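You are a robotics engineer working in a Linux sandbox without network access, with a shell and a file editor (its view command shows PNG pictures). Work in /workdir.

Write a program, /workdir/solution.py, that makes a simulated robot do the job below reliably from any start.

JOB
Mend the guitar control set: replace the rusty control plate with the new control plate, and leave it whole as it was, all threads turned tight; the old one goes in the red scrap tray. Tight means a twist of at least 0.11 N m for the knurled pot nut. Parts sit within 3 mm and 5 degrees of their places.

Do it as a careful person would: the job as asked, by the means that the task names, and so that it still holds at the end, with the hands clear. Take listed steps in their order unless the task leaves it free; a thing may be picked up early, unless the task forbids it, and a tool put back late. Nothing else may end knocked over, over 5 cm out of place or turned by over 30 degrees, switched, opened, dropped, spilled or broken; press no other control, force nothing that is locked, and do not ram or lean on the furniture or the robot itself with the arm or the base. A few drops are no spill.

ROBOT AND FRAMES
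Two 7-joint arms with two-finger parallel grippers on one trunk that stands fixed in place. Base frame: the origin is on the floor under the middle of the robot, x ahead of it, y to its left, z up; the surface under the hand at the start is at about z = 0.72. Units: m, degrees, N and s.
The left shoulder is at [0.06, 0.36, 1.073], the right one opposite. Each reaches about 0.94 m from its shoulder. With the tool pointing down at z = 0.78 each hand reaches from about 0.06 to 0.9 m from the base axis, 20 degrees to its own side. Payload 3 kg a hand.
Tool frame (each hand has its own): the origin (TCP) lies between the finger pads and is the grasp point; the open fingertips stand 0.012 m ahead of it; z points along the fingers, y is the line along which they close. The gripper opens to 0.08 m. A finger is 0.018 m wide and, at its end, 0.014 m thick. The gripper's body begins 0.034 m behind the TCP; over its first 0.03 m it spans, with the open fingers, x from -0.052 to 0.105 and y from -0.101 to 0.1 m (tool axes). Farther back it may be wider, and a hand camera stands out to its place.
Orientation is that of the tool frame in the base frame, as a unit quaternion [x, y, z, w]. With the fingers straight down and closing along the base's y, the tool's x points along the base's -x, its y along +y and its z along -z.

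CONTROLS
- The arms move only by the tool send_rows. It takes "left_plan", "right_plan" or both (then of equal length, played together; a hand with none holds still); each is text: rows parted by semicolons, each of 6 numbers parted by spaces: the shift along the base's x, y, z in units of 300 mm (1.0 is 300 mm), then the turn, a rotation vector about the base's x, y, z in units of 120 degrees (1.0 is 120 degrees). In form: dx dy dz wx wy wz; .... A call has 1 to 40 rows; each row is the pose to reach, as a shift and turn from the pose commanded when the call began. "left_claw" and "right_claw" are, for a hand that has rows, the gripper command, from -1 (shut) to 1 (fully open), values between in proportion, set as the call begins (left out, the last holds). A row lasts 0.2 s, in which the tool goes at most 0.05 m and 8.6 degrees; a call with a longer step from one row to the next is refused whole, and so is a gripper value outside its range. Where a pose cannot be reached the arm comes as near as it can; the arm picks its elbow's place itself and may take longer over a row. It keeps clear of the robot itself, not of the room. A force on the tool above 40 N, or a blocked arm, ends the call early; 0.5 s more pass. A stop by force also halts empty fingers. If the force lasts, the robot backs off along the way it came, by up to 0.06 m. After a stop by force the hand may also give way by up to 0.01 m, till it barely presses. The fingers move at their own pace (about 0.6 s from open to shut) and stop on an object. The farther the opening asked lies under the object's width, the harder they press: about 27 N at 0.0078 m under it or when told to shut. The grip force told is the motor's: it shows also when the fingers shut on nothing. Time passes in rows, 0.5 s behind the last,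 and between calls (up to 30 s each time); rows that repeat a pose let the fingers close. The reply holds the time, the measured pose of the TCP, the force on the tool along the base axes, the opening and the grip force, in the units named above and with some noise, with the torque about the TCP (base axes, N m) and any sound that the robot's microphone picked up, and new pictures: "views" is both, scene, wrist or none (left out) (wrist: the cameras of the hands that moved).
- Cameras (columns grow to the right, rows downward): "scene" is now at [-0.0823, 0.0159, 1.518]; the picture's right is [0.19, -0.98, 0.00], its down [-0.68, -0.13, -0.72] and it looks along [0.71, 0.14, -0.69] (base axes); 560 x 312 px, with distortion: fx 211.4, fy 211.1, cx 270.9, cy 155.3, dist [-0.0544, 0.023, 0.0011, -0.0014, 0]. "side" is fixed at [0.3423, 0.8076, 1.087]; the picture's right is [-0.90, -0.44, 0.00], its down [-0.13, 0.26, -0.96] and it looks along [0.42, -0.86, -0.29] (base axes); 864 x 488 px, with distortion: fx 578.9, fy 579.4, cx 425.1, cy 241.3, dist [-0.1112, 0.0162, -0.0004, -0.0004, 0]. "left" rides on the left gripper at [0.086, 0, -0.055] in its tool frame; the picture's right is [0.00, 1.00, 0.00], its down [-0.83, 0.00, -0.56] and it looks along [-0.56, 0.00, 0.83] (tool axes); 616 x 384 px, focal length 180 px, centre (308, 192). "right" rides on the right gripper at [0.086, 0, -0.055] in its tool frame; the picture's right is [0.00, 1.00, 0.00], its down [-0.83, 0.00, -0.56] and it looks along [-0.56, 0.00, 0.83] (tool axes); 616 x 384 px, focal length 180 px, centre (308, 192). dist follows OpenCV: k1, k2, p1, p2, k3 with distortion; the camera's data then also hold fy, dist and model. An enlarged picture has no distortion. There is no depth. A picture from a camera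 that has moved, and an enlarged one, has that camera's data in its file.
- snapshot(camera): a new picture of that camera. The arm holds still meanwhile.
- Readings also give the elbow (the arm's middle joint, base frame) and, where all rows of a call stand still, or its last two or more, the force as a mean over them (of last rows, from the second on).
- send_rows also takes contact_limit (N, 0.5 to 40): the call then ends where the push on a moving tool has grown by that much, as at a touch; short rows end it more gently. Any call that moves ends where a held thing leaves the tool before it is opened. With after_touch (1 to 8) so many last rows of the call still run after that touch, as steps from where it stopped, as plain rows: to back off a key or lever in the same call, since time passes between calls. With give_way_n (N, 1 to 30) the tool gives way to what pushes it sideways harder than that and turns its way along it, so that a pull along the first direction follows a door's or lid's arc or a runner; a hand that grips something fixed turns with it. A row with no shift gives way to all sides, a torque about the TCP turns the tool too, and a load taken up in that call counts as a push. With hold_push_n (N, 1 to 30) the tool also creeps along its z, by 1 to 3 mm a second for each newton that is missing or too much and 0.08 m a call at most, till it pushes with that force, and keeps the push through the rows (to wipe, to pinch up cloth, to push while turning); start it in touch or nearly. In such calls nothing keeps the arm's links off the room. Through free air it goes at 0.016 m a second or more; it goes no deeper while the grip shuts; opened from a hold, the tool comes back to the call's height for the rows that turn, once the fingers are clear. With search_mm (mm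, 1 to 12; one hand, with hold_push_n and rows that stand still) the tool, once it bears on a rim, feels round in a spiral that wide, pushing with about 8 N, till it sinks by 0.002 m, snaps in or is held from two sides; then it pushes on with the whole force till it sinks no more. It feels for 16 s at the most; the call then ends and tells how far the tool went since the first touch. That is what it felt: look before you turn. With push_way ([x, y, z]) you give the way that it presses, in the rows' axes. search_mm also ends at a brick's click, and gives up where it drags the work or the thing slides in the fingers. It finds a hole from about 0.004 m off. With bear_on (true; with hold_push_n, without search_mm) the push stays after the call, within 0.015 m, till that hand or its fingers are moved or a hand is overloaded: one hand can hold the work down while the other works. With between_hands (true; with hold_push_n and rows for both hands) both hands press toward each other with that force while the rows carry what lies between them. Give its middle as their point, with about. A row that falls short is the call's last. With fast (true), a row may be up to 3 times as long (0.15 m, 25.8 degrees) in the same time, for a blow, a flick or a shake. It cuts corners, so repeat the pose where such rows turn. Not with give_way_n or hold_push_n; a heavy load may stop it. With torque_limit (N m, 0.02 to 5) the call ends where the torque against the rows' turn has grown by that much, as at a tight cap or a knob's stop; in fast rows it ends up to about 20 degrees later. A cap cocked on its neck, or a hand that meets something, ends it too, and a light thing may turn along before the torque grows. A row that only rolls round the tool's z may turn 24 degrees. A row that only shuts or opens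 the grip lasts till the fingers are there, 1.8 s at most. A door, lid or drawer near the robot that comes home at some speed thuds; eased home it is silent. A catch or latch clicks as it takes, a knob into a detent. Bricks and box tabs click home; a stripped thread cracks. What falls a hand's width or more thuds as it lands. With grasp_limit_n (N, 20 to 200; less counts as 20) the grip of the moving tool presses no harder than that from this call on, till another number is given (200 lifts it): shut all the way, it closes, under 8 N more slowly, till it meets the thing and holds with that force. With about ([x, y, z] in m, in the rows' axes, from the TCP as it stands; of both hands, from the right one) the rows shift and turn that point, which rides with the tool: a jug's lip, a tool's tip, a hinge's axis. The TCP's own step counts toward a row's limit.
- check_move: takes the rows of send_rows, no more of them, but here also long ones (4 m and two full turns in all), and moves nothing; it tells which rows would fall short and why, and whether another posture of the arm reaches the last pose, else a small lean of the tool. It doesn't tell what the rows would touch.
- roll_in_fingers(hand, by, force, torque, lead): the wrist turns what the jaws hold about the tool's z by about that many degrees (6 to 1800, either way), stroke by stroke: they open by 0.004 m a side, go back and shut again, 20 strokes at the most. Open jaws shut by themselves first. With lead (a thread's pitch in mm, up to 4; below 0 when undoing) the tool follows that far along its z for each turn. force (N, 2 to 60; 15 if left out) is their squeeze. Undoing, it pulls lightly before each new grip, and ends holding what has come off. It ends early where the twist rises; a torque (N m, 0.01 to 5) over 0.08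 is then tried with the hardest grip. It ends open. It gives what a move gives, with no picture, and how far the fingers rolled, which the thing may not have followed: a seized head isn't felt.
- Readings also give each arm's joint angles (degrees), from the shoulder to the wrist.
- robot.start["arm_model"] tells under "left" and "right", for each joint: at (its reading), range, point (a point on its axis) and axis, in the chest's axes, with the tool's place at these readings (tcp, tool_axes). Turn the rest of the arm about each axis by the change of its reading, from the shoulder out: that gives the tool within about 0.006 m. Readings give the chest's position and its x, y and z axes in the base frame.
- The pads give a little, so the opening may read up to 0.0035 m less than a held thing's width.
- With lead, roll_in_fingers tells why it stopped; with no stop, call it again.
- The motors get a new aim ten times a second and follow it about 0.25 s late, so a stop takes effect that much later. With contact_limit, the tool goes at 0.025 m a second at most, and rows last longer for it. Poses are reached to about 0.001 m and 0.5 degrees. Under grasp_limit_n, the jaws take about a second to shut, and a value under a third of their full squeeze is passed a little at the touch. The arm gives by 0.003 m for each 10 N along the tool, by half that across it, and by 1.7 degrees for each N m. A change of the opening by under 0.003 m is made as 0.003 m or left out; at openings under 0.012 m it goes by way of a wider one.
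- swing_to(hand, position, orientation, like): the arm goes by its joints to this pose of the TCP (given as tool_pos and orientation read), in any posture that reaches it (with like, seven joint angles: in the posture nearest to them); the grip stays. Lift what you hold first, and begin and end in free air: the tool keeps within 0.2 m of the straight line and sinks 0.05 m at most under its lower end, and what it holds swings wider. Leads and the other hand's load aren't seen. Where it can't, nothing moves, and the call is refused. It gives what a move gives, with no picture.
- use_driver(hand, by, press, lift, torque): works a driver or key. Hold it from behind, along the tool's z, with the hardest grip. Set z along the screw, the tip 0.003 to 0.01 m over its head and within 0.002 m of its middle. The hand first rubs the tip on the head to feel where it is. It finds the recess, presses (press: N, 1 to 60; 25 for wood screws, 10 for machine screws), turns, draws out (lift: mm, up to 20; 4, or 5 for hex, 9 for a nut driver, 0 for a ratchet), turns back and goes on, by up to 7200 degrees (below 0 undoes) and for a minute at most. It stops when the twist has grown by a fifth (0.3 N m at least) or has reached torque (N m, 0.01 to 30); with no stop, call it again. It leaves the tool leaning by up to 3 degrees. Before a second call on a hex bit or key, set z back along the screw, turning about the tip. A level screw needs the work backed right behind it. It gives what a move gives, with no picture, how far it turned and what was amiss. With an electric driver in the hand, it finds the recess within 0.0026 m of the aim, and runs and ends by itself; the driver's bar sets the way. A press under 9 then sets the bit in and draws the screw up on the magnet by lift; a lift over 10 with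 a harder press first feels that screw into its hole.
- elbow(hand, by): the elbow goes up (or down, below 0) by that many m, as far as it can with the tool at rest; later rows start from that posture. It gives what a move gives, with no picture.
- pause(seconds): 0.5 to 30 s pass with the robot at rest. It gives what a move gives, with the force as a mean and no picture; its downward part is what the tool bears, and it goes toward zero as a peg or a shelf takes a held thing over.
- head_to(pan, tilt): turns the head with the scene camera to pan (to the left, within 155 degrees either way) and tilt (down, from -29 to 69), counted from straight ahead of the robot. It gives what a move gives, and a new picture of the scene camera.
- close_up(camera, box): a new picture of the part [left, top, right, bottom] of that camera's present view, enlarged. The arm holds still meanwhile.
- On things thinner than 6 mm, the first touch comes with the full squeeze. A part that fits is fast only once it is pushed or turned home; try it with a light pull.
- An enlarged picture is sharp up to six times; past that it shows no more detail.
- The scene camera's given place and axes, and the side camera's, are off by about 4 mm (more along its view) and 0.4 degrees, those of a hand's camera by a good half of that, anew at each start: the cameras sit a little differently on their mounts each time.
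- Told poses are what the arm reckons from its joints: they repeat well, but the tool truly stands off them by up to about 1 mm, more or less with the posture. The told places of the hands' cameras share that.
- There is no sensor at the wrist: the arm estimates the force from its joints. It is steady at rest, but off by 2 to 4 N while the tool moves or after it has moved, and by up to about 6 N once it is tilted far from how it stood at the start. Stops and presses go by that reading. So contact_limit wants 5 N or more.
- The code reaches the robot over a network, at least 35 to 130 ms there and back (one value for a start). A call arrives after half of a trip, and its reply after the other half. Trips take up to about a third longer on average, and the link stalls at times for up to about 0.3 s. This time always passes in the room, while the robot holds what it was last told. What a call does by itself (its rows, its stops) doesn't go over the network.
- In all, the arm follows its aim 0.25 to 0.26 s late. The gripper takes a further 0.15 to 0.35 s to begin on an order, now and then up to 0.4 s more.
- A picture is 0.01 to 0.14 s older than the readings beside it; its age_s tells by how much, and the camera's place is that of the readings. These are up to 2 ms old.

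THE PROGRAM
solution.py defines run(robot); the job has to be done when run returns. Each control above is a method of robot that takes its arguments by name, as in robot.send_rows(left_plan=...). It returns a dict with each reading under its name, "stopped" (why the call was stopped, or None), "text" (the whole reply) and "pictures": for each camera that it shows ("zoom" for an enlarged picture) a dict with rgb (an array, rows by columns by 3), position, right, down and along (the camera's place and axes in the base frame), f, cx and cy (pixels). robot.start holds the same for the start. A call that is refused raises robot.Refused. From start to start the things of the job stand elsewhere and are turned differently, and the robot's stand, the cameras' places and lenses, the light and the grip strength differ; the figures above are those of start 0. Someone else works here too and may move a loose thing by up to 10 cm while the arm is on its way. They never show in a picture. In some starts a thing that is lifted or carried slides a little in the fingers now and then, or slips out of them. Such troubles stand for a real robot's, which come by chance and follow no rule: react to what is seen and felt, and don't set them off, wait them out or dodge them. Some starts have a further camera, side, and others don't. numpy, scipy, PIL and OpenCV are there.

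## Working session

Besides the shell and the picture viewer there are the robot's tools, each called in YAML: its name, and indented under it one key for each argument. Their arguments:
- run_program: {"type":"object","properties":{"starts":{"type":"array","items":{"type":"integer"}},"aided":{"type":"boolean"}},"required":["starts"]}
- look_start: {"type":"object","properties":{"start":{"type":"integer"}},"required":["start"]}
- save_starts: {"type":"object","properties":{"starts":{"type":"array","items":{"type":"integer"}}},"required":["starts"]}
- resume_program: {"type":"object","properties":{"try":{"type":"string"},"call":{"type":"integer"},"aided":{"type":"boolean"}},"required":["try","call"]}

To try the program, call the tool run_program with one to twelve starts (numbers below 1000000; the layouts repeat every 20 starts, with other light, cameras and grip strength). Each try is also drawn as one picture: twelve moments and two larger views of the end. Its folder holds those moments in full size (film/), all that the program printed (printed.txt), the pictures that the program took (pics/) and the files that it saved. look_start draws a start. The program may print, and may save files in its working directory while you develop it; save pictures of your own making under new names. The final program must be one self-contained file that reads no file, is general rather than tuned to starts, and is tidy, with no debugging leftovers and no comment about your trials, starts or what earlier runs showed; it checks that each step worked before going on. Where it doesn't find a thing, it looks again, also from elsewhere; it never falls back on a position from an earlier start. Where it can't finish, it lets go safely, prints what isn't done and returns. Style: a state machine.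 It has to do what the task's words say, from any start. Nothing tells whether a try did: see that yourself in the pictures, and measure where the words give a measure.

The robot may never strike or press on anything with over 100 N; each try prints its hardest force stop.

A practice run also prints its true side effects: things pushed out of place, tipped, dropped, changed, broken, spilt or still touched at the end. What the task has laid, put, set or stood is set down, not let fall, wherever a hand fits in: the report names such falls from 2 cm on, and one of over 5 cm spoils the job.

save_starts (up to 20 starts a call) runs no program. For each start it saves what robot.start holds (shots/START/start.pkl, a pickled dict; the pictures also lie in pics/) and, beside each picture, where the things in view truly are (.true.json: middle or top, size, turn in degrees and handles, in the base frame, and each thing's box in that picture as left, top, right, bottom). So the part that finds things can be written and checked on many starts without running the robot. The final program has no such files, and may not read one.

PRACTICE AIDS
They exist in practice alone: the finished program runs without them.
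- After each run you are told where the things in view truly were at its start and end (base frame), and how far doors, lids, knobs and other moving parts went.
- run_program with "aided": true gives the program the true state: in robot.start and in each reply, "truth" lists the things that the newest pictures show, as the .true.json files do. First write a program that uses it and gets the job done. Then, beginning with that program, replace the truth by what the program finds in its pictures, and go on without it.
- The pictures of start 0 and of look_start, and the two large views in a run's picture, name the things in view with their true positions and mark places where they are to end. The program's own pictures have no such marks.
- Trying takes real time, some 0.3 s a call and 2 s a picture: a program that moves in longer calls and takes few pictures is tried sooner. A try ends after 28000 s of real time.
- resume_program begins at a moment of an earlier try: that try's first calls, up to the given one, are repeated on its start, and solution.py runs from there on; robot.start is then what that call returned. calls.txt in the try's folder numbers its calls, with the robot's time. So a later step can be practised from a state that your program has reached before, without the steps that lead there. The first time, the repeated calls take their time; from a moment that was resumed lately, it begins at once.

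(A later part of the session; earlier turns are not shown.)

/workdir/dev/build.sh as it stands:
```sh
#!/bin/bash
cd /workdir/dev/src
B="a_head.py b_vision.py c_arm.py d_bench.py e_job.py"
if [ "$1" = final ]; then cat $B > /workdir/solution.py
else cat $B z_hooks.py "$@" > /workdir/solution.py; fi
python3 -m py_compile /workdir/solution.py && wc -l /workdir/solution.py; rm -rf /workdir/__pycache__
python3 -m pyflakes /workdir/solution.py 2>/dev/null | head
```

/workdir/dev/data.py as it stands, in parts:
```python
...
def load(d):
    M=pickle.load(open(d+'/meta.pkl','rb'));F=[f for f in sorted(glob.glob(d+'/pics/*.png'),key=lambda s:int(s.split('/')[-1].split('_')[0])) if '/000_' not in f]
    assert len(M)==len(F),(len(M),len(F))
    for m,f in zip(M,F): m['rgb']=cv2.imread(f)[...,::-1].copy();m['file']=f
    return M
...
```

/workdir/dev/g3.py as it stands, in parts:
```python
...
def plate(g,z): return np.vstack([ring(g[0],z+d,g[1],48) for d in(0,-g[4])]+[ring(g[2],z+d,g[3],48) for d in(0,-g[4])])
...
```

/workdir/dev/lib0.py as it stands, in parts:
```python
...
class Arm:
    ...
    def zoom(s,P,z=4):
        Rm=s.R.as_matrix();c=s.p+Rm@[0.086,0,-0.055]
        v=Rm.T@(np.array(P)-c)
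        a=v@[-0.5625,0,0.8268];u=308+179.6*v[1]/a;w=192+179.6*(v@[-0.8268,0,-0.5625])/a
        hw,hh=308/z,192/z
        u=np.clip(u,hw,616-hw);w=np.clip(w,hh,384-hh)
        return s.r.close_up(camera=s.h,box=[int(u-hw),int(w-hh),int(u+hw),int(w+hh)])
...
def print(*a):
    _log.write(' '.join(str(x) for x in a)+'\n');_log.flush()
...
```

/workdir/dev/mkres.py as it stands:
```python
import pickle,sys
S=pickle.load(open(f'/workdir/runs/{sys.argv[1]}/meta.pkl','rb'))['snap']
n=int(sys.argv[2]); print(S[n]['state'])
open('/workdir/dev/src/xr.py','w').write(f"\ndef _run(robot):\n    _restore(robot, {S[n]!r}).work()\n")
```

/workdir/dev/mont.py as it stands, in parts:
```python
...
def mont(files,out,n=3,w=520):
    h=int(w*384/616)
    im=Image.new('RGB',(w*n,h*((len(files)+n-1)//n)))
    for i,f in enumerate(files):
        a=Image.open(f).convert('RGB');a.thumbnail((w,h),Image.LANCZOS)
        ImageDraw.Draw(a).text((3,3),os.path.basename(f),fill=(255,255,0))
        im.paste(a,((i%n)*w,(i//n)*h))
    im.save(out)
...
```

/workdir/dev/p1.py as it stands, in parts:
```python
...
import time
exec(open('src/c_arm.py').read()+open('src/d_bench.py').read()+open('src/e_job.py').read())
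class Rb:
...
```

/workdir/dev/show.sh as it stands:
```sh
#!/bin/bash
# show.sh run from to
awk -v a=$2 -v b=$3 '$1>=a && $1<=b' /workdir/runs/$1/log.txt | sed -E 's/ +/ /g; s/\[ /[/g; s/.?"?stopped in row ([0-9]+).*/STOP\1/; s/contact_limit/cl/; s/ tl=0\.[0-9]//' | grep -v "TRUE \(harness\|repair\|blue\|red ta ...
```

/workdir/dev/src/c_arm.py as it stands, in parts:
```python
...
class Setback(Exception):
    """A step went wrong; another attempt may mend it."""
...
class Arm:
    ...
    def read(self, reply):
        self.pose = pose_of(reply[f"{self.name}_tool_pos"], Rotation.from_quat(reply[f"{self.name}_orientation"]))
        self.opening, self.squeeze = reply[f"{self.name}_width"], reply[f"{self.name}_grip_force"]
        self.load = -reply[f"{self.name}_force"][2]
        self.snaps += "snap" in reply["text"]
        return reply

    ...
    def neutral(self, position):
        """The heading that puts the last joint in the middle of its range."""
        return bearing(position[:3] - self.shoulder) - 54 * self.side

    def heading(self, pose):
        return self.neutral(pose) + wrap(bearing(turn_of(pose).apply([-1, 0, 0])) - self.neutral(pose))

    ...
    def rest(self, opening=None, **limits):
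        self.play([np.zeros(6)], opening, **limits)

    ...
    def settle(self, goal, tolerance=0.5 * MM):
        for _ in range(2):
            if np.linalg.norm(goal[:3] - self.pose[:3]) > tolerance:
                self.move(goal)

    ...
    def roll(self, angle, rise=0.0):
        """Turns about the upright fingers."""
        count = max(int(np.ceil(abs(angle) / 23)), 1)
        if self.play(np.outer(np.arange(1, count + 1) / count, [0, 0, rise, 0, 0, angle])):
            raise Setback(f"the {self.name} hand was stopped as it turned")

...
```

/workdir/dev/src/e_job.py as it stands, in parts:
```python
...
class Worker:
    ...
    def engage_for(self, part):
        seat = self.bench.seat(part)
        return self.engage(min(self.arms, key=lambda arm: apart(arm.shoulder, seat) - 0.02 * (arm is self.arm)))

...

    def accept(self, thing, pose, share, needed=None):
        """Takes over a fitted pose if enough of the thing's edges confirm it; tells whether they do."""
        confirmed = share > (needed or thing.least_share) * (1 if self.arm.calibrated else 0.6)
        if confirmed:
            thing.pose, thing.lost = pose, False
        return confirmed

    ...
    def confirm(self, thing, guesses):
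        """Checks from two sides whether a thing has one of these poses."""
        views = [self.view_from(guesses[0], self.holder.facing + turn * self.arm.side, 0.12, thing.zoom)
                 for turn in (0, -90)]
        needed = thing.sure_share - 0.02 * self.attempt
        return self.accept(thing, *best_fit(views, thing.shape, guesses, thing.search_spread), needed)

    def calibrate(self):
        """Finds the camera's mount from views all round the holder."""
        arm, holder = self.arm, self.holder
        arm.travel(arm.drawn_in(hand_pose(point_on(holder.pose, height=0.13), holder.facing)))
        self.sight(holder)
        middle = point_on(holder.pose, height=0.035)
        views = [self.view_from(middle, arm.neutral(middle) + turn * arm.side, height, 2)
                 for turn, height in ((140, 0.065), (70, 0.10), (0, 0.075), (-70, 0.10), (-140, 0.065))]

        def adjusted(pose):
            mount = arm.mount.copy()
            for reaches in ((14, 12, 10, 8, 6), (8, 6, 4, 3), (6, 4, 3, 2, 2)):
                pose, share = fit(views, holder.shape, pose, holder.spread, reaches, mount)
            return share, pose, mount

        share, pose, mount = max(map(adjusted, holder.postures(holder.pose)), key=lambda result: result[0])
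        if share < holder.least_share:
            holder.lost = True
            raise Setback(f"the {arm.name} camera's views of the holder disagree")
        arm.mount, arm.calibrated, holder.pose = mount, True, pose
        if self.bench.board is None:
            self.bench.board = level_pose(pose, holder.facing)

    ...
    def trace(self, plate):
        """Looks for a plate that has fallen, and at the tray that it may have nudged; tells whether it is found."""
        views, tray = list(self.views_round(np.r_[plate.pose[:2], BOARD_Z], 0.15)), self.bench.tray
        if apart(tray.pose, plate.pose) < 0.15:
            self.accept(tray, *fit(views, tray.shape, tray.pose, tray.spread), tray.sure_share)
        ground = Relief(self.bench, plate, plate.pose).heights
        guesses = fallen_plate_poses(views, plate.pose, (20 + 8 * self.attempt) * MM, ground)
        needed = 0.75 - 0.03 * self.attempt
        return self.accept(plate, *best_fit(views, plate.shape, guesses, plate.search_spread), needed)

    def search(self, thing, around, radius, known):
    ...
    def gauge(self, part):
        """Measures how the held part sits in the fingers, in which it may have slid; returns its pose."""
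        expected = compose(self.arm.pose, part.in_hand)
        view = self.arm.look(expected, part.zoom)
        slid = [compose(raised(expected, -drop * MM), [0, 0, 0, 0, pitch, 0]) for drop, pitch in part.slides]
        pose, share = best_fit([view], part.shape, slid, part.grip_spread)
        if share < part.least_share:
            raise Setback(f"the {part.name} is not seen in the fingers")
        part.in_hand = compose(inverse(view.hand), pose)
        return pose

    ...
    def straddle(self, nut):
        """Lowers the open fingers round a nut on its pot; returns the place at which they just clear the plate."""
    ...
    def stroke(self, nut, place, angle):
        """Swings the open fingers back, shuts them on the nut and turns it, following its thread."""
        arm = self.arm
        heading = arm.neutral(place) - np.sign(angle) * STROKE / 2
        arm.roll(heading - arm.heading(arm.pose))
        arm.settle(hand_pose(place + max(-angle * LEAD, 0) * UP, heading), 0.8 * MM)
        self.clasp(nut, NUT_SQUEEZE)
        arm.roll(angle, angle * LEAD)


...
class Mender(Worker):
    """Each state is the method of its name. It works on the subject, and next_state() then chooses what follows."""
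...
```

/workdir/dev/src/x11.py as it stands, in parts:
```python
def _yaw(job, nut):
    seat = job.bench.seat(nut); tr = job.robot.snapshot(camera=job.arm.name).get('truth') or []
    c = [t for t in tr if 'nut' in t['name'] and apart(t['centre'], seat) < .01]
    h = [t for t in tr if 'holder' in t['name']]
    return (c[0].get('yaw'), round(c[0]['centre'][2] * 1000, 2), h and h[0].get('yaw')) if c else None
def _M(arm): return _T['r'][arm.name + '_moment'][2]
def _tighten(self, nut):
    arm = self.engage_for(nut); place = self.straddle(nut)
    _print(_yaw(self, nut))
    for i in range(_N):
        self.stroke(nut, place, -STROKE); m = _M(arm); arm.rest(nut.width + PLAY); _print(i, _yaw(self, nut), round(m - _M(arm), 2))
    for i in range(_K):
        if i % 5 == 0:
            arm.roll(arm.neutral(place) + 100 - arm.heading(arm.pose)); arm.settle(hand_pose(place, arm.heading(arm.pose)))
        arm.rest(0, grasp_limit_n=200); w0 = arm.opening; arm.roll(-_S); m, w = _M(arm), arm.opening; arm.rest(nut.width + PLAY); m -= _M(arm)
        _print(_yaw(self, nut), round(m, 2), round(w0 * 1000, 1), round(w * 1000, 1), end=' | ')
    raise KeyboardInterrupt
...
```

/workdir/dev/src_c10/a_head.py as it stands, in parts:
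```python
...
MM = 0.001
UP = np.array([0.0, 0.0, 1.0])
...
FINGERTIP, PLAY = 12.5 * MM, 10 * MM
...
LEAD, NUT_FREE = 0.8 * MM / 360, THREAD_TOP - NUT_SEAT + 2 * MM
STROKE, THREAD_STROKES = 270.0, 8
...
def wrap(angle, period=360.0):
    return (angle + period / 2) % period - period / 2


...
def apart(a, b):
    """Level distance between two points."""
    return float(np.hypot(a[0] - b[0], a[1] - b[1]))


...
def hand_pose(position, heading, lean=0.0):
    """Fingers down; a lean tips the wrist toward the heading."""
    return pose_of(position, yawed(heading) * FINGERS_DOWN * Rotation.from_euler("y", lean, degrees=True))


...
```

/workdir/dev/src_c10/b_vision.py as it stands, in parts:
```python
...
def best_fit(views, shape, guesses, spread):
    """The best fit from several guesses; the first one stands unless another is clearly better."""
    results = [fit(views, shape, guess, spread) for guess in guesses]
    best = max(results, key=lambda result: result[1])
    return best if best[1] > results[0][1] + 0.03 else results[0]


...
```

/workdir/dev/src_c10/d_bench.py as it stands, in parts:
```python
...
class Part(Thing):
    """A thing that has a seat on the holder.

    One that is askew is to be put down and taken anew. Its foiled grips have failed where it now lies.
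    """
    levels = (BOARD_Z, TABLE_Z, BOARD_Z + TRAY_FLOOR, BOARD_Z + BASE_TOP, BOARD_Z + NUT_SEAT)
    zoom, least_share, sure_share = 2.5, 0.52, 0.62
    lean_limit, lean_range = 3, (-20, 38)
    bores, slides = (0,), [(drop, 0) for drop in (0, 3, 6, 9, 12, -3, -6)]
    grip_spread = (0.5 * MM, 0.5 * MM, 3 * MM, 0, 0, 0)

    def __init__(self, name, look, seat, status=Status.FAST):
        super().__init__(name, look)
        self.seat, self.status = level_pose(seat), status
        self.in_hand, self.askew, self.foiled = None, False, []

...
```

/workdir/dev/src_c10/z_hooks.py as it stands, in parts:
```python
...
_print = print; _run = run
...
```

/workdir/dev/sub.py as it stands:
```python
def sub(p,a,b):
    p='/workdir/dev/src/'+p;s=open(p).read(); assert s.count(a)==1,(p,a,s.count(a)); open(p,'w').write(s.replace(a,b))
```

resume_program:
  try: "058_start221"
  call: 279
  aided: true

```text
start 221: the program ran to its end; ended at 666 s after 183 calls; force stops 0; side effects: none; picture: runs/059_start221/film.png
truly, at the start (base frame, m): new control plate middle [0.645, 0.115, 0.739], turned -90.0 degrees; knurled pot nut middle [0.685, -0.084, 0.775], turned -90.0 degrees; knurled control knob middle [0.685, -0.084, 0.79], turned -90.0 degrees; knurled pot nut middle [0.685, -0.138, 0.775], turned -90.0 degrees; knurled control knob middle [0.685, -0.138, 0.79], turned -90.0 degrees; rusty control plate middle [0.685, -0.08, 0.771], turned -90.0 degrees; scrap tray top [0.695, -0.28, 0.733], turned -90.0 degrees; red scrap tray middle [0.695, -0.28, 0.74], turned -90.0 degrees; harness holder middle [0.685, -0.08, 0.761], turned -90.0 degrees; repair parts board middle [0.695, -0.08, 0.729], turned -90.0 degrees; blue flannel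 middle [0.83, -0.501, 0.737], its own corners [[0.8, -0.428, 0.721], [0.756, -0.529, 0.722], [0.853, -0.597, 0.727], [0.904, -0.421, 0.723]], 30% lying open; repair leaflet middle [0.925, -0.046, 0.853], turned -90.0 degrees
truly, at the end (base frame, m): new control plate middle [0.684, -0.08, 0.771], turned -90.0 degrees; knurled pot nut middle [0.531, -0.073, 0.723], turned -23.0 degrees; knurled control knob middle [0.561, -0.009, 0.73], turned -90.0 degrees; knurled pot nut middle [0.684, -0.137, 0.775], turned -112.0 degrees; knurled control knob middle [0.562, -0.122, 0.73], turned -90.0 degrees; rusty control plate middle [0.694, -0.281, 0.734], turned 179.0 degrees; scrap tray top [0.695, -0.28, 0.733], turned -90.0 degrees; harness holder middle [0.684, -0.079, 0.761], turned -90.0 degrees; repair parts board middle [0.695, -0.08, 0.729], turned -90.0 degrees; red scrap tray middle [0.695, -0.28, 0.74], turned -90.0 degrees; repair leaflet middle [0.925, -0.046, 0.853], turned -90.0 degrees; blue flannel middle [0.83, -0.501, 0.737], its own corners [[0.8, -0.428, 0.721], [0.756, -0.529, 0.722], [0.853, -0.597, 0.727], [0.904, -0.421, 0.723]], 30% lying open
(6.0, 780.0, -90.0)
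0 (96.0, 779.0, -90.0) -0.01
1 (-174.0, 778.0, -90.0) 0.01
2 (-84.0, 778.0, -90.0) 0.0
3 (6.0, 777.0, -90.0) 0.02
4 (96.0, 777.0, -90.0) -0.02
(78.0, 777.0, -90.0) -0.09 14.3 14.3 | (63.0, 777.0, -90.0) -0.07 13.9 13.9 | (46.0, 777.0, -90.0) -0.01 13.9 13.9 | (26.0, 776.0, -90.0) -0.05 13.9 13.9 | (6.0, 776.0, -90.0) -0.01 13.9 13.9 | (-13.0, 776.0, -90.0) -0.02 14.6 14.6 | (-27.0, 776.0, -90.0) 0.12 14.6 14.3 | (-44.0, 776.0, -90.0) 0.02 13.9 13.9 | (-64.0, 776.0, -90.0) 0.1 13.9 13.9 | (-84.0, 776.0, -90.0) -0.07 13.9 13.9 | (-97.0, 776.0, -90.0) 0.0 14.3 13.9 | (-116.0, 776.0, -90.0) 0.01 13.9 13.9 | (-135.0, 776.0, -90.0) -0.07 13.9 13.9 | (-155.0, 776.0, -90.0) -0.01 13.9 13.9 | (-175.0, 776.0, -90.0) 0.0 13.9 13.9 | (166.0, 776.0, -90.0) -0.01 14.3 14.3 | (147.0, 776.0, -90.0) -0.01 14.3 14.3 | (132.0, 776.0, -90.0) -0.01 14.3 13.9 | (115.0, 776.0, -90.0) 0.0 13.9 13.9 | (95.0, 776.0, -90.0) 0.0 13.9 13.9 | (75.0, 776.0, -90.0) -0.02 14.3 14.3 | (56.0, 776.0, -90.0) -0.01 14.3 14.3 | (36.0, 776.0, -90.0) 0.01 14.3 14.3 | (23.0, 776.0, -90.0) 0.1 14.3 13.9 | (5.0, 776.0, -90.0) 0.0 13.9 13.9 | (-15.0, 776.0, -90.0) -0.02 14.3 14.3 | (-34.0, 776.0, -90.0) 0.0 14.3 14.3 | (-54.0, 776.0, -90.0) -0.01 14.3 14.3 | (-67.0, 775.0, -90.0) -0.1 14.3 13.9 | (-85.0, 775.0, -90.0) -0.11 13.9 13.9 | (-95.0, 775.0, -90.0) 0.04 14.3 13.9 | (-112.0, 775.0, -90.0) 0.09 13.9 13.9 | calls 183 t 666.1 cpu 1
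```

```bash
cd /workdir/dev; sed -i 's/^_N, _K, _S = .*/_N, _K, _S = 7, 40, 7/; s/if i % 5 == 0/if i % 20 == 0/' src/x11.py; python3 - <<'EOF'
s=open('/workdir/dev/src/x11.py').read()
s=s.replace("arm.rest(0, grasp_limit_n=200); w0 = arm.opening; arm.roll(-_S); m, w = _M(arm), arm.opening; arm.rest(nut.width + PLAY); m -= _M(arm)\n        _print(_yaw(self, nut), round(m, 2), round(w0 * 1000, 1), round(w * 1000, 1), end=' | ')",
"arm.roll(-_S); m, w = _M(arm), arm.opening; y = _yaw(self, nut)\n        _print(y[0], y[2], round(arm.heading(arm.pose)), round(m, 2), round(w * 1000, 1), end=' | ')")
s=s.replace("arm.roll(arm.neutral(place) + 100 - arm.heading(arm.pose)); arm.settle(hand_pose(place, arm.heading(arm.pose)))","arm.rest(nut.width + PLAY); arm.roll(arm.neutral(place) + 100 - arm.heading(arm.pose)); arm.settle(hand_pose(place, arm.heading(arm.pose))); arm.rest(0, grasp_limit_n=200)")
open('/workdir/dev/src/x11.py','w').write(s)
EOF
./build.sh xr.py x11.py
```

```text
1670 /workdir/solution.py
```

resume_program:
  try: "058_start221"
  call: 279
  aided: true

```text
start 221: the program ran to its end; ended at 607 s after 138 calls; force stops 0; side effects: cp nut1 is still touched; picture: runs/060_start221/film.png
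truly, at the start (base frame, m): new control plate middle [0.645, 0.115, 0.739], turned -90.0 degrees; knurled pot nut middle [0.685, -0.084, 0.775], turned -90.0 degrees; knurled control knob middle [0.685, -0.084, 0.79], turned -90.0 degrees; knurled pot nut middle [0.685, -0.138, 0.775], turned -90.0 degrees; knurled control knob middle [0.685, -0.138, 0.79], turned -90.0 degrees; rusty control plate middle [0.685, -0.08, 0.771], turned -90.0 degrees; scrap tray top [0.695, -0.28, 0.733], turned -90.0 degrees; red scrap tray middle [0.695, -0.28, 0.74], turned -90.0 degrees; harness holder middle [0.685, -0.08, 0.761], turned -90.0 degrees; repair parts board middle [0.695, -0.08, 0.729], turned -90.0 degrees; blue flannel middle [0.83, -0.501, 0.737], its own corners [[0.8, -0.428, 0.721], [0.756, -0.529, 0.722], [0.853, -0.597, 0.727], [0.904, -0.421, 0.723]], 30% lying open; repair leaflet middle [0.925, -0.046, 0.853], turned -90.0 degrees
truly, at the end (base frame, m): new control plate middle [0.683, -0.079, 0.771], turned -90.0 degrees; knurled pot nut middle [0.531, -0.073, 0.723], turned -23.0 degrees; knurled control knob middle [0.561, -0.009, 0.73], turned -90.0 degrees; knurled pot nut middle [0.684, -0.137, 0.775], turned -128.0 degrees; knurled control knob middle [0.562, -0.122, 0.73], turned -90.0 degrees; rusty control plate middle [0.694, -0.28, 0.734], turned 179.0 degrees; scrap tray top [0.695, -0.28, 0.733], turned -90.0 degrees; harness holder middle [0.684, -0.079, 0.761], turned -90.0 degrees; repair parts board middle [0.695, -0.08, 0.729], turned -90.0 degrees; red scrap tray middle [0.695, -0.28, 0.74], turned -90.0 degrees; repair leaflet middle [0.925, -0.046, 0.853], turned -90.0 degrees; blue flannel middle [0.83, -0.501, 0.737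], its own corners [[0.8, -0.428, 0.721], [0.756, -0.529, 0.722], [0.853, -0.597, 0.727], [0.904, -0.421, 0.723]], 30% lying open
(6.0, 780.0, -90.0)
0 (96.0, 779.0, -90.0) 0.02
1 (-174.0, 778.0, -90.0) -0.01
2 (-83.0, 778.0, -90.0) 0.0
3 (6.0, 777.0, -90.0) 0.0
4 (97.0, 777.0, -90.0) -0.02
5 (-174.0, 776.0, -90.0) -0.01
6 (-84.0, 775.0, -90.0) -0.15
-84.0 -90.0 167 0.17 13.9 | -89.0 -90.0 160 -0.03 13.9 | -95.0 -90.0 153 0.25 13.9 | -101.0 -90.0 146 0.24 13.9 | -108.0 -90.0 139 0.18 13.9 | -114.0 -90.0 132 0.22 13.9 | -119.0 -90.0 125 0.32 13.9 | -124.0 -90.0 119 0.41 13.9 | -124.0 -90.0 112 0.32 14.3 | -124.0 -90.0 104 0.32 14.6 | -124.0 -90.0 97 0.18 14.6 | -124.0 -90.0 90 0.33 14.3 | -124.0 -90.0 83 0.08 13.9 | -124.0 -90.0 76 0.44 13.9 | -126.0 -90.0 69 0.18 13.9 | -126.0 -90.0 62 0.45 14.6 | -126.0 -90.0 55 0.22 14.6 | -126.0 -90.0 48 0.3 14.6 | -126.0 -90.0 41 0.28 14.3 | -126.0 -90.0 34 0.05 13.9 | -126.0 -90.0 167 0.23 13.9 | -127.0 -90.0 161 0.27 13.9 | -127.0 -90.0 153 0.21 14.3 | -127.0 -90.0 146 0.32 14.6 | -127.0 -90.0 139 0.28 14.6 | -127.0 -90.0 132 -0.03 14.3 | -127.0 -90.0 125 0.06 13.9 | -127.0 -90.0 118 0.38 13.9 | -127.0 -90.0 111 0.57 14.3 | -128.0 -90.0 104 0.52 14.6 | -128.0 -90.0 97 0.14 14.6 | -128.0 -90.0 90 0.15 14.6 | -128.0 -90.0 83 0.23 14.3 | -128.0 -90.0 76 0.35 13.9 | -128.0 -90.0 69 0.4 13.9 | -128.0 -90.0 62 0.36 14.3 | -128.0 -90.0 55 0.24 14.6 | -128.0 -90.0 48 0.27 14.6 | -128.0 -90.0 41 0.09 14.3 | -128.0 -90.0 34 -0.01 13.9 | calls 138 t 607.4 cpu 1
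```

```bash
cd /workdir/dev; cat > src/x12.py <<'EOF'

def _yaw(job, nut):
    seat = job.bench.seat(nut); tr = job.robot.snapshot(camera=job.arm.name).get('truth') or []
    c = [t for t in tr if 'nut' in t['name'] and apart(t['centre'], seat) < .01]
    return c[0].get('yaw') if c else None
def _M(arm): return _T['r'][arm.name + '_moment'][2]
def _tighten(self, nut):
    arm = self.engage_for(nut); place = self.straddle(nut)
    for i in range(7):
        self.stroke(nut, place, -STROKE); arm.rest(nut.width + PLAY)
    arm.roll(225); arm.settle(hand_pose(place, arm.heading(arm.pose)))
    arm.rest(0, grasp_limit_n=200); arm.roll(30); arm.roll(-20); arm.rest(nut.width + 4 * MM)
    for i in range(26):
        arm.rest(0); arm.roll(-3); m, w = _M(arm), arm.opening; arm.rest(nut.width + 4 * MM); m2 = _M(arm)
        _print(_yaw(self, nut), round(arm.heading(arm.pose)), round(m - m2, 2), round(w * 1000, 1), end=' | ')
    _print()
    arm.rest(0); arm.roll(70); arm.rest(nut.width + PLAY); _print(_yaw(self, nut))
    for tq in (0.08, 0.11, 0.13, 0.16, 0.2):
        r = arm.read(self.robot.roll_in_fingers(hand=arm.name, by=90, torque=tq, lead=0.8, force=30))
        _print(tq, _yaw(self, nut), [l[:300] for l in r['text'].split('\n') if not l.startswith(('t:', 'left_', 'right_', 'chest', 'head'))])
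    raise KeyboardInterrupt
Mender.tighten_nut = _tighten
_run0 = _run
def _run(robot):
    with suppress(KeyboardInterrupt): _run0(robot)
EOF
./build.sh xr.py x12.py
```

```text
1672 /workdir/solution.py
```

resume_program:
  try: "058_start221"
  call: 279
  aided: true

```text
start 221: the program ran to its end; ended at 718 s after 161 calls; force stops 0; side effects: none; picture: runs/061_start221/film.png
truly, at the start (base frame, m): new control plate middle [0.645, 0.115, 0.739], turned -90.0 degrees; knurled pot nut middle [0.685, -0.084, 0.775], turned -90.0 degrees; knurled control knob middle [0.685, -0.084, 0.79], turned -90.0 degrees; knurled pot nut middle [0.685, -0.138, 0.775], turned -90.0 degrees; knurled control knob middle [0.685, -0.138, 0.79], turned -90.0 degrees; rusty control plate middle [0.685, -0.08, 0.771], turned -90.0 degrees; scrap tray top [0.695, -0.28, 0.733], turned -90.0 degrees; red scrap tray middle [0.695, -0.28, 0.74], turned -90.0 degrees; harness holder middle [0.685, -0.08, 0.761], turned -90.0 degrees; repair parts board middle [0.695, -0.08, 0.729], turned -90.0 degrees; blue flannel middle [0.83, -0.501, 0.737], its own corners [[0.8, -0.428, 0.721], [0.756, -0.529, 0.722], [0.853, -0.597, 0.727], [0.904, -0.421, 0.723]], 30% lying open; repair leaflet middle [0.925, -0.046, 0.853], turned -90.0 degrees
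truly, at the end (base frame, m): new control plate middle [0.683, -0.08, 0.771], turned -90.0 degrees; knurled pot nut middle [0.531, -0.073, 0.723], turned -23.0 degrees; knurled control knob middle [0.561, -0.009, 0.73], turned -90.0 degrees; knurled pot nut middle [0.683, -0.138, 0.775], turned -113.0 degrees; knurled control knob middle [0.562, -0.122, 0.73], turned -90.0 degrees; rusty control plate middle [0.694, -0.281, 0.734], turned 179.0 degrees; scrap tray top [0.695, -0.28, 0.733], turned -90.0 degrees; harness holder middle [0.683, -0.08, 0.761], turned -90.0 degrees; repair parts board middle [0.695, -0.08, 0.729], turned -90.0 degrees; red scrap tray middle [0.695, -0.28, 0.74], turned -90.0 degrees; repair leaflet middle [0.925, -0.046, 0.853], turned -90.0 degrees; blue flannel middle [0.83, -0.501, 0.737], its own corners [[0.8, -0.428, 0.721], [0.756, -0.529, 0.722], [0.853, -0.597, 0.727], [0.904, -0.421, 0.723]], 30% lying open
-77.0 170 0.0 13.9 | -80.0 167 0.02 13.9 | -83.0 165 0.02 13.9 | -86.0 162 0.04 13.9 | -89.0 159 0.02 13.9 | -92.0 156 0.04 13.9 | -95.0 152 -0.03 13.9 | -98.0 150 0.1 13.9 | -101.0 146 0.09 13.9 | -103.0 143 0.09 13.9 | -106.0 140 0.08 13.9 | -109.0 137 0.14 13.9 | -111.0 135 0.22 13.9 | -114.0 131 0.12 13.9 | -116.0 128 0.2 13.9 | -118.0 126 0.21 13.9 | -121.0 123 0.2 13.9 | -123.0 119 0.19 13.9 | -124.0 116 0.21 13.9 | -124.0 114 0.51 14.3 | -125.0 111 0.35 14.3 | -125.0 107 0.18 14.6 | -125.0 104 0.16 14.6 | -125.0 102 0.16 14.6 | -125.0 99 0.26 14.6 | -125.0 96 0.11 14.6 | 
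-85.0
0.08 -89.0 ['fingers rolled: 2.0', 'strokes: 2', 'stopped: the twist at the wrist rose to the torque asked for']
0.11 -98.0 ['fingers rolled: 2.0', 'strokes: 2', 'stopped: the twist at the wrist rose to the torque asked for']
0.13 -104.0 ['fingers rolled: 2.0', 'strokes: 2', 'stopped: the twist at the wrist rose to the torque asked for']
0.16 -110.0 ['fingers rolled: 2.0', 'strokes: 2', 'stopped: the twist at the wrist rose to the torque asked for']
0.2 -113.0 ['fingers rolled: 90.0', 'strokes: 3']
calls 161 t 717.8 cpu 1
```

```bash
cd /workdir/dev; grep -l -i "crack" ../runs/*/log.txt | head; grep -h -o -i "sound[^]]*" ../runs/05[78]*/log.txt | cut -c1-70 | sort | uniq -c | sort -rn | head; python3 mkres.py 057_start139 290
cat > src/x13.py <<'EOF'

def _yaw(job, nut):
    seat = job.bench.seat(nut); tr = job.robot.snapshot(camera=job.arm.name).get('truth') or []
    c = [t for t in tr if 'nut' in t['name'] and apart(t['centre'], seat) < .01]
    h = [t for t in tr if 'holder' in t['name']]
    return c[0].get('yaw') - (h[0]['yaw'] + 90 if h else 0) if c else None
def _M(arm): return _T['r'][arm.name + '_moment'][2]
def _tighten(self, nut):
    arm = self.engage_for(nut); place = self.straddle(nut)
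    for i in range(_N):
        self.stroke(nut, place, -STROKE); w, g = arm.opening, arm.squeeze; arm.rest(nut.width + PLAY); _print(i, _yaw(self, nut), round(w * 1000, 1), g, end=' | ')
    _print()
    arm.roll(20); arm.settle(hand_pose(place, arm.heading(arm.pose)))
    y = _yaw(self, nut); arm.roll(wrap(y - arm.heading(arm.pose) - 22.5 * 0, 45) * 0)
    for i in range(24):
        arm.rest(0, grasp_limit_n=200); arm.roll(4); m, w = _M(arm), arm.opening; arm.rest(nut.width + 4 * MM); m2 = _M(arm)
        _print(_yaw(self, nut), round(m - m2, 2), round(w * 1000, 1), end=' | ')
    _print()
    for i in range(26):
        arm.rest(0, grasp_limit_n=200); arm.roll(-4); m, w = _M(arm), arm.opening; arm.rest(nut.width + 4 * MM); m2 = _M(arm)
        _print(_yaw(self, nut), round(m - m2, 2), round(w * 1000, 1), end=' | ')
    raise KeyboardInterrupt
Mender.tighten_nut = _tighten
_N = 16
_run0 = _run
def _run(robot):
    with suppress(KeyboardInterrupt): _run0(robot)
EOF
./build.sh xr.py x13.py
```

```text
tighten_nut
1674 /workdir/solution.py
```

resume_program:
  try: "057_start139"
  call: 290
  aided: true

```text
start 139: the program ran to its end; ended at 811 s after 311 calls; force stops 0; side effects: none; picture: runs/062_start139/film.png
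truly, at the start (base frame, m): new control plate middle [0.645, 0.165, 0.739], turned -90.0 degrees; knurled pot nut middle [0.685, -0.034, 0.775], turned -90.0 degrees; knurled control knob middle [0.685, -0.034, 0.79], turned -90.0 degrees; knurled pot nut middle [0.685, -0.088, 0.775], turned -90.0 degrees; knurled control knob middle [0.685, -0.088, 0.79], turned -90.0 degrees; rusty control plate middle [0.685, -0.03, 0.771], turned -90.0 degrees; scrap tray top [0.695, -0.23, 0.733], turned -90.0 degrees; red scrap tray middle [0.695, -0.23, 0.74], turned -90.0 degrees; blue flannel middle [0.83, -0.451, 0.737], its own corners [[0.8, -0.378, 0.721], [0.756, -0.479, 0.722], [0.853, -0.547, 0.727], [0.904, -0.371, 0.723]], 30% lying open; harness holder middle [0.685, -0.03, 0.761], turned -90.0 degrees; repair parts board middle [0.695, -0.03, 0.729], turned -90.0 degrees
truly, at the end (base frame, m): new control plate middle [0.684, -0.029, 0.771], turned -91.0 degrees; knurled pot nut middle [0.532, -0.025, 0.723], turned 67.0 degrees; knurled control knob middle [0.606, -0.029, 0.739], turned -90.0 degrees; knurled pot nut middle [0.684, -0.087, 0.775], turned 19.0 degrees; knurled control knob middle [0.563, -0.072, 0.73], turned -90.0 degrees; rusty control plate middle [0.695, -0.231, 0.734], turned 180.0 degrees; scrap tray top [0.695, -0.23, 0.733], turned -90.0 degrees; harness holder middle [0.684, -0.029, 0.761], turned -90.0 degrees; repair parts board middle [0.695, -0.03, 0.729], turned -90.0 degrees; red scrap tray middle [0.695, -0.23, 0.74], turned -90.0 degrees; repair leaflet middle [0.954, -0.001, 0.853], turned -91.0 degrees; blue flannel middle [0.83, -0.451, 0.737], its own corners [[0.8, -0.378, 0.721], [0.756, -0.479, 0.722], [0.853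, -0.547, 0.727], [0.904, -0.371, 0.723]], 30% lying open
0 -171.0 14.3 21.5 | 1 -80.0 14.3 20.8 | 2 10.0 14.3 20.9 | 3 100.0 14.3 20.9 | 4 -170.0 14.3 21.0 | 5 -79.0 14.3 20.9 | 6 11.0 14.3 20.6 | 7 100.0 14.1 21.3 | 8 27.0 15.0 21.1 | 9 26.0 15.0 21.0 | 10 26.0 15.0 20.7 | 11 26.0 15.0 21.0 | 12 24.0 14.7 21.1 | 13 24.0 15.0 21.6 | 14 19.0 14.5 21.2 | 15 19.0 14.5 21.2 | 
19.0 -0.13 15.0 | 19.0 -0.05 15.0 | 19.0 -0.06 15.0 | 19.0 -0.02 15.0 | 19.0 -0.03 14.7 | 19.0 0.03 14.5 | 19.0 0.08 14.3 | 19.0 -0.07 14.3 | 19.0 -0.08 14.3 | 19.0 -0.2 14.3 | 19.0 -0.14 14.7 | 20.0 -0.07 15.0 | 20.0 -0.05 15.0 | 20.0 -0.07 15.0 | 20.0 -0.05 15.0 | 20.0 -0.03 14.7 | 20.0 0.0 14.7 | 20.0 0.03 14.3 | 20.0 -0.04 14.3 | 20.0 -0.16 14.3 | 19.0 -0.14 14.3 | 19.0 -0.09 14.5 | 19.0 -0.1 14.7 | 19.0 -0.05 15.0 | 
19.0 0.03 14.7 | 19.0 -0.06 14.5 | 19.0 -0.12 14.3 | 19.0 -0.05 14.3 | 19.0 0.1 14.3 | 19.0 0.2 14.3 | 19.0 0.14 14.7 | 19.0 0.11 15.0 | 19.0 0.1 15.0 | 19.0 0.11 15.0 | 19.0 0.04 15.0 | 19.0 -0.03 15.0 | 19.0 0.03 14.7 | 19.0 -0.16 14.3 | 19.0 -0.06 14.3 | 19.0 0.12 14.3 | 19.0 0.15 14.3 | 19.0 0.12 14.5 | 19.0 0.1 14.7 | 19.0 0.11 15.0 | 19.0 0.01 15.0 | 19.0 -0.02 15.0 | 19.0 0.01 15.0 | 19.0 -0.04 14.7 | 19.0 -0.02 14.3 | 19.0 -0.06 14.3 | calls 311 t 810.9 cpu 2
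```

```bash
cd /workdir/runs; grep -E "^ *344 " 058_start224/log.txt | cut -c100-700; grep -E "^ *34[34][ :.]" 058_start224/calls.txt | cut -c1-200; cat 058_start224/printed.txt; grep -c "stopped as it turned" 0[345]*/log.txt | grep -v ":0"; cd ../dev; ./show.sh 058_start235 360 380 210
```

```text
w=24.1 g=0.1 F=[-2.3, -1.4, 1.1] Mz=0.17 ['stopped in row 12 (right hand): the force on the tool passed its limit at 40 N (the readings are from after the stop); the commanded pose is now the measured one']


343 585.9 s send_rows
344 589.0 s send_rows
! 344 tighten_nut the right hand was stopped as it turned
The new plate is on, the nuts are tight, the knobs are fast and the rusty plate is in the tray.
calls 578 t 963.8 cpu 20
058_start224/log.txt:1
 360 604.2 r 3 [0.5 0.3 -0.5 -0.1 -0.1 -0. ] -> [613.8 29. 783.2] h=0.3 w=24.8 g=0.0 F=[-0.9, -1.1, 0.0] Mz=0.18 
 361 606.9 r 11 [0.1 -0.2 -43. -0.1 -0.1 -0. ] {'cl': 9} -> [614.5 29.3 739.9] h=0.3 w=24.8 g=0.1 F=[-1.9, -1.6, 0.5] Mz=0.34 
 362 609.8 r 15 [0. 0. -15. 0. 0. 0.] {'cl': 5} -> [614.5 29.1 732.2] h=0.3 w=24.7 g=0.0 F=[-1.2, -0.9, 0.2] Mz=0.25 STOP12
 363 610.6 r 1 [0. 0. 1. 0. 0. 0.] -> [614.6 29.1 733.2] h=0.3 w=24.8 g=0.1 F=[-1.6, -0.9, -0.2] Mz=0.18 
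 364 611.7 r 3 [-0.7 -0.3 0. 0.3 0.1 -0. ] -> [613.4 29.1 733.1] h=0.5 w=24.8 g=0.1 F=[-1.4, -1.3, -0.1] Mz=0.12 
 365 612.9 r 3 [0.5 -0.3 0.1 -0.2 0.1 -0.1] -> [613.5 28. 733.4] h=0.5 w=24.8 g=0.1 F=[-1.4, -0.8, -0.3] Mz=0.14 
 366 612.9 fit NUT [366] q=0.81 [614.2 28.5 720. 0. 0. 58.6] d [0.3 -0.3 0. 0. 0. 2.6] 
 367 614.1 r 1 [0. 0. 0. 0. 0. 0.] o=0 {'grasp_limit_n': 200} -> [613.5 28. 733.4] h=0.3 w=13.9 g=37.1 F=[-1.4, -1.0, -0.2] Mz=0.13 
 368 616.5 r 9 [0. 0. 35. 0. 0. 0.] {'cl': 20} -> [613.8 28.3 768.5] h=0.5 w=13.9 g=37.2 F=[-0.9, -0.7, -1.3] Mz=0.04 
 368 616.5 == start_nut middle nut
 369 618.0 r 5 [0. 0. 57.5 0. -0. -0. ] -> [613.8 27.8 825.4] h=0.3 w=13.9 g=37.3 F=[-1.6, 0.2, 0.6] Mz=0.21 
 370 620.2 r 8 [118.7 -62.8 0.6 0.3 0.1 -0.6] -> [732.6 -35. 826.1] h=-0.5 w=13.9 g=36.9 F=[-3.3, -2.7, 1.6] Mz=0.14 
 371 620.2 fit HOLDER [371] q=0.80 [732.8 -31.4 729. 0. 0. -90.3] d [0.3 -0.3 0. 0. 0. -0. ] 
 372 620.2 fit NUT [372] q=0.47 [733.3 -34.6 813. 0.4 -0.3 57.8] d [0. -0.2 0.3 0. 0. 0. ] 
 372 620.2 !! SETBACK start_nut the middle nut is not seen in the fingers
 372 620.2 == recover middle nut
 373 621.4 r 1 [0. 0. 0. 0. 0. 0.] -> [732.5 -35. 826.1] h=-0.5 w=13.9 g=37.3 F=[-3.2, -2.5, 1.5] Mz=0.13 
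 373 621.4 == start_nut middle nut
 374 621.4 fit HOLDER [374] q=0.79 [732.7 -31.5 729. 0. 0. -90.3] d [-0.1 -0.1 0. 0. 0. 0. ] 
 375 621.4 fit NUT [375] q=0.48 [733.2 -34.6 813. 0.4 -0.3 57.8] d [0. -0.2 0.3 0. 0. 0. ] 
 375 621.4 !! SETBACK start_nut the middle nut is not seen in the fingers
 375 621.4 == recover middle nut
 376 622.6 r 1 [0. 0. 0. 0. 0. 0.] -> [732.5 -35. 826.1] h=-0.5 w=13.9 g=37.0 F=[-3.1, -2.8, 1.6] Mz=0.12 
 376 622.6 == find holder
 377 624.5 r 3 [0.2 3.5 22.9 -0.1 -0.1 0.2] {'cl': 12} -> [733.1 -31. 849.5] h=-0.5 w=13.9 g=36.8 F=[-2.1, -0.8, 0.9] Mz=-0.03 
 379 627.9 r 14 [-0.4 -0.5 -0.5 -0. -0.2 90.2] -> [732.5 -31.6 848.3] h=89.6 w=13.9 g=37.3 F=[-1.4, -0.5, 0.0] Mz=0.14 
 380 627.9 fit HOLDER [378, 380] q=0.86 [732.7 -31.2 729. 0. 0. -90.4] d [0. 0.2 0. 0. 0. -0.1] 
 380 627.9 == park middle nut
 380 627.9 - free_spot middle nut
```

```bash
cd /workdir/dev; cat > /tmp/qs.py <<'EOF'
import glob,pickle,numpy as np
from collections import defaultdict
D=defaultdict(list)
for d in sorted(glob.glob('/workdir/runs/0[345]*_start*')):
    if int(d.split('/')[-1][:3])<39: continue
    try: F=pickle.load(open(d+'/meta.pkl','rb'))['fits']
    except: continue
    per=defaultdict(list)
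    for f in F:
        held=f['held'] and f['name'].lower() in f['held'][0]
        per[f['name'],f['state'],'held' if held else '',len(f['views'])].append(f['q'])
    for k,v in per.items(): D[k].append((np.median(v),min(v),d[-12:]))
for k in sorted(D,key=str):
    v=sorted(D[k])
    if len(v)>15: print(k,len(v),'median %.2f'%np.median([x[0] for x in v]),'worst medians',' '.join('%.2f(%s)'%(x[0],x[2][:3]+x[2][-3:]) for x in v[:4]))
EOF
python3 /tmp/qs.py; python3 - <<'EOF'
import glob
print(sorted(glob.glob('/workdir/runs/058_start235/pics/*'))[55:75])
import pickle
M=pickle.load(open('/workdir/runs/058_start235/meta.pkl','rb'))['meta']
print([(i,m['n']) for i,m in enumerate(M) if 360<m['n']<380])
EOF
```

```text
('HOLDER', 'find', '', 2) 18 median 0.83 worst medians 0.32(052125) 0.67(043164) 0.70(047172) 0.75(050120)
('HOLDER', 'fit_knob', '', 1) 80 median 0.83 worst medians 0.68(050114) 0.73(052131) 0.75(047170) 0.76(057137)
('HOLDER', 'fit_plate', '', 1) 81 median 0.81 worst medians 0.68(058221) 0.70(052128) 0.70(043164) 0.72(044184)
('HOLDER', 'inspect', '', 1) 77 median 0.90 worst medians 0.80(052131) 0.81(047176) 0.82(050114) 0.82(049101)
('HOLDER', 'pick_up', '', 1) 82 median 0.79 worst medians 0.65(057136) 0.67(050117) 0.68(043163) 0.70(050113)
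('HOLDER', 'pick_up', '', 5) 69 median 0.74 worst medians 0.60(057143) 0.60(048107) 0.61(050120) 0.62(058227)
('HOLDER', 'press_knob', '', 1) 79 median 0.81 worst medians 0.71(052131) 0.71(050114) 0.72(047176) 0.73(047170)
('HOLDER', 'pull_knob', '', 1) 82 median 0.96 worst medians 0.87(052124) 0.88(057138) 0.90(043164) 0.92(058224)
('HOLDER', 'start_nut', '', 1) 79 median 0.77 worst medians 0.69(057145) 0.70(050120) 0.71(048107) 0.71(043163)
('HOLDER', 'survey', '', 1) 82 median 0.71 worst medians 0.37(050115) 0.42(043163) 0.43(057141) 0.44(058226)
('HOLDER', 'survey', '', 5) 82 median 0.65 worst medians 0.60(048107) 0.60(058239) 0.61(043163) 0.61(047172)
('HOLDER', 'tighten_nut', '', 1) 78 median 0.76 worst medians 0.68(048104) 0.69(050113) 0.69(058235) 0.70(048100)
('HOLDER', 'undo_nut', '', 1) 83 median 0.89 worst medians 0.72(058239) 0.78(049101) 0.80(052124) 0.80(057144)
('KNOB', 'find', '', 2) 59 median 0.96 worst medians 0.49(056126) 0.51(052133) 0.54(052126) 0.59(048100)
('KNOB', 'fit_knob', 'held', 1) 80 median 0.76 worst medians 0.31(052133) 0.64(057141) 0.66(048106) 0.67(057139)
('KNOB', 'park', '', 1) 80 median 0.94 worst medians 0.62(055133) 0.63(052133) 0.67(057125) 0.81(047170)
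('KNOB', 'pick_up', '', 1) 81 median 0.87 worst medians 0.61(052133) 0.69(047176) 0.71(044162) 0.73(042152)
('NUT', 'find', '', 2) 58 median 0.89 worst medians 0.36(049101) 0.38(048101) 0.47(047174) 0.55(057143)
('NUT', 'park', '', 1) 76 median 0.87 worst medians 0.63(049101) 0.71(058235) 0.73(056126) 0.74(048107)
('NUT', 'pick_up', '', 1) 81 median 0.83 worst medians 0.70(047174) 0.72(058235) 0.72(044168) 0.74(057142)
('NUT', 'start_nut', '', 1) 78 median 0.80 worst medians 0.67(057146) 0.68(047172) 0.69(057142) 0.69(058235)
('NUT', 'start_nut', 'held', 1) 79 median 0.74 worst medians 0.55(058235) 0.57(057142) 0.60(056126) 0.63(052133)
('NUT', 'tighten_nut', '', 1) 78 median 0.80 worst medians 0.67(048107) 0.70(058235) 0.71(048105) 0.72(047188)
('PLATE', 'find', '', 2) 82 median 0.87 worst medians 0.43(050113) 0.75(047170) 0.76(058235) 0.79(057143)
('PLATE', 'find', '', 3) 19 median 0.93 worst medians 0.67(050113) 0.76(050118) 0.85(048105) 0.86(048104)
('PLATE', 'fit_plate', '', 1) 81 median 0.95 worst medians 0.87(058221) 0.87(049101) 0.87(047188) 0.88(052128)
('PLATE', 'fit_plate', 'held', 1) 81 median 0.90 worst medians 0.82(048105) 0.84(050119) 0.84(050122) 0.85(058221)
('PLATE', 'pick_up', '', 1) 81 median 0.88 worst medians 0.77(052128) 0.77(047188) 0.78(044184) 0.78(048105)
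('PLATE', 'scrap_plate', '', 1) 79 median 0.89 worst medians 0.80(050121) 0.82(050116) 0.82(047174) 0.83(047179)
('PLATE', 'scrap_plate', 'held', 1) 74 median 0.90 worst medians 0.56(058227) 0.80(056126) 0.81(058220) 0.82(050120)
('TRAY', 'check_tray', '', 1) 81 median 0.84 worst medians 0.53(048105) 0.62(050113) 0.64(043160) 0.66(050120)
('TRAY', 'find', '', 2) 82 median 0.74 worst medians 0.48(044184) 0.58(048107) 0.61(043160) 0.63(058235)
('TRAY', 'scrap_plate', '', 1) 81 median 0.62 worst medians 0.50(048110) 0.51(052133) 0.51(044184) 0.52(052134)
['/workdir/runs/058_start235/pics/159_zoom.png', '/workdir/runs/058_start235/pics/163_zoom.json', '/workdir/runs/058_start235/pics/163_zoom.png', '/workdir/runs/058_start235/pics/228_zoom.json', '/workdir/runs/058_start235/pics/228_zoom.png', '/workdir/runs/058_start235/pics/233_zoom.json', '/workdir/runs/058_start235/pics/233_zoom.png', '/workdir/runs/058_start235/pics/242_zoom.json', '/workdir/runs/058_start235/pics/242_zoom.png', '/workdir/runs/058_start235/pics/245_zoom.json', '/workdir/runs/058_start235/pics/245_zoom.png', '/workdir/runs/058_start235/pics/250_zoom.json', '/workdir/runs/058_start235/pics/250_zoom.png', '/workdir/runs/058_start235/pics/252_zoom.json', '/workdir/runs/058_start235/pics/252_zoom.png', '/workdir/runs/058_start235/pics/256_zoom.json', '/workdir/runs/058_start235/pics/256_zoom.png', '/workdir/runs/058_start235/pics/259_zoom.json', '/workdir/runs/058_start235/pics/259_zoom.png', '/workdir/runs/058_start235/pics/261_zoom.json']
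[(55, 366), (56, 371), (57, 372), (58, 374), (59, 375), (60, 378)]
```

```bash
cd /workdir/dev; cat > /tmp/ed.py <<'EOF'
from sub import sub
sub('e_job.py', '''    def accept(self, thing, pose, share, needed=None):
        """Takes over a fitted pose if enough of the thing's edges confirm it; tells whether they do."""
        confirmed = share > (needed or thing.least_share) * (1 if self.arm.calibrated else 0.6)
''', '''    def eased(self, share):
        """The share of edges that is asked for, less after each failed attempt, as the light may be poor."""
        return share * (1 - 0.04 * self.attempt)

    def accept(self, thing, pose, share, needed=None):
        """Takes over a fitted pose if enough of the thing's edges confirm it; tells whether they do."""
        confirmed = share > (needed or thing.least_share) * (1 if self.arm.calibrated else 0.5)
''')
sub('e_job.py', '''        needed = thing.sure_share - 0.02 * self.attempt
        return self.accept(thing, *best_fit(views, thing.shape, guesses, thing.search_spread), needed)
''', '''        pose, share = best_fit(views, thing.shape, guesses, thing.search_spread)
        return self.accept(thing, pose, share, self.eased(thing.sure_share))
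''')
sub('e_job.py', '''        if share < holder.least_share:''', '''        if share < self.eased(holder.least_share):''')
sub('e_job.py', '''        needed = 0.75 - 0.03 * self.attempt
        return self.accept(plate, *best_fit(views, plate.shape, guesses, plate.search_spread), needed)
''', '''        return self.accept(plate, *best_fit(views, plate.shape, guesses, plate.search_spread), self.eased(0.75))
''')
sub('e_job.py', '''        if share < part.least_share:
            raise Setback(f"the {part.name} is not seen in the fingers")''', '''        if share < self.eased(part.held_share):
            raise Setback(f"the {part.name} is not seen in the fingers")''')
sub('d_bench.py', '''    zoom, least_share, sure_share = 2.5, 0.52, 0.62
    lean_limit''', '''    zoom, least_share, sure_share, held_share = 2.5, 0.52, 0.62, 0.52
    lean_limit''')
sub('e_job.py', '''        heading = arm.neutral(place) - np.sign(angle) * STROKE / 2
        arm.roll(heading - arm.heading(arm.pose))
        arm.settle(hand_pose(place + max(-angle * LEAD, 0) * UP, heading), 0.8 * MM)
''', '''        start = hand_pose(place + max(-angle * LEAD, 0) * UP, arm.neutral(place) - np.sign(angle) * STROKE / 2)
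        arm.roll(arm.heading(start) - arm.heading(arm.pose), start[2] - arm.pose[2])
        arm.settle(start, 0.8 * MM)
''')
EOF
PYTHONPATH=. python3 /tmp/ed.py; ls ../runs/058_start235/pics | grep -E "^3[67]" ; cat mont.py
```

```text
import sys,glob,os
from PIL import Image,ImageDraw
def mont(files,out,n=3,w=520):
    h=int(w*384/616)
    im=Image.new('RGB',(w*n,h*((len(files)+n-1)//n)))
    for i,f in enumerate(files):
        a=Image.open(f).convert('RGB');a.thumbnail((w,h),Image.LANCZOS)
        ImageDraw.Draw(a).text((3,3),os.path.basename(f),fill=(255,255,0))
        im.paste(a,((i%n)*w,(i//n)*h))
    im.save(out)
if __name__=='__main__':
    n=int(sys.argv[1]);w=int(sys.argv[2])
    mont(sys.argv[3:],'/tmp/m.png',n,w)
```

```bash
cd /workdir/dev; cat > /tmp/ed.py <<'EOF'
from sub import sub
sub('e_job.py', 'self.eased(part.held_share)', 'self.eased(part.least_share)')
sub('d_bench.py', 'zoom, least_share, sure_share, held_share = 2.5, 0.52, 0.62, 0.52', 'zoom, least_share, sure_share = 2.5, 0.52, 0.62')
EOF
PYTHONPATH=. python3 /tmp/ed.py; ./build.sh; python3 - <<'EOF'
import glob,os
fs=sorted(glob.glob('/workdir/runs/058_start235/pics/*zoom.png'))
print(len(fs),[os.path.basename(f) for f in fs[53:62]])
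os.system('python3 /workdir/dev/mont.py 2 616 '+' '.join([fs[55],fs[57]]))
EOF
```

```text
1647 /workdir/solution.py
86 ['400_zoom.png', '405_zoom.png', '413_zoom.png', '419_zoom.png', '420_zoom.png', '422_zoom.png', '423_zoom.png', '426_zoom.png', '428_zoom.png']
```

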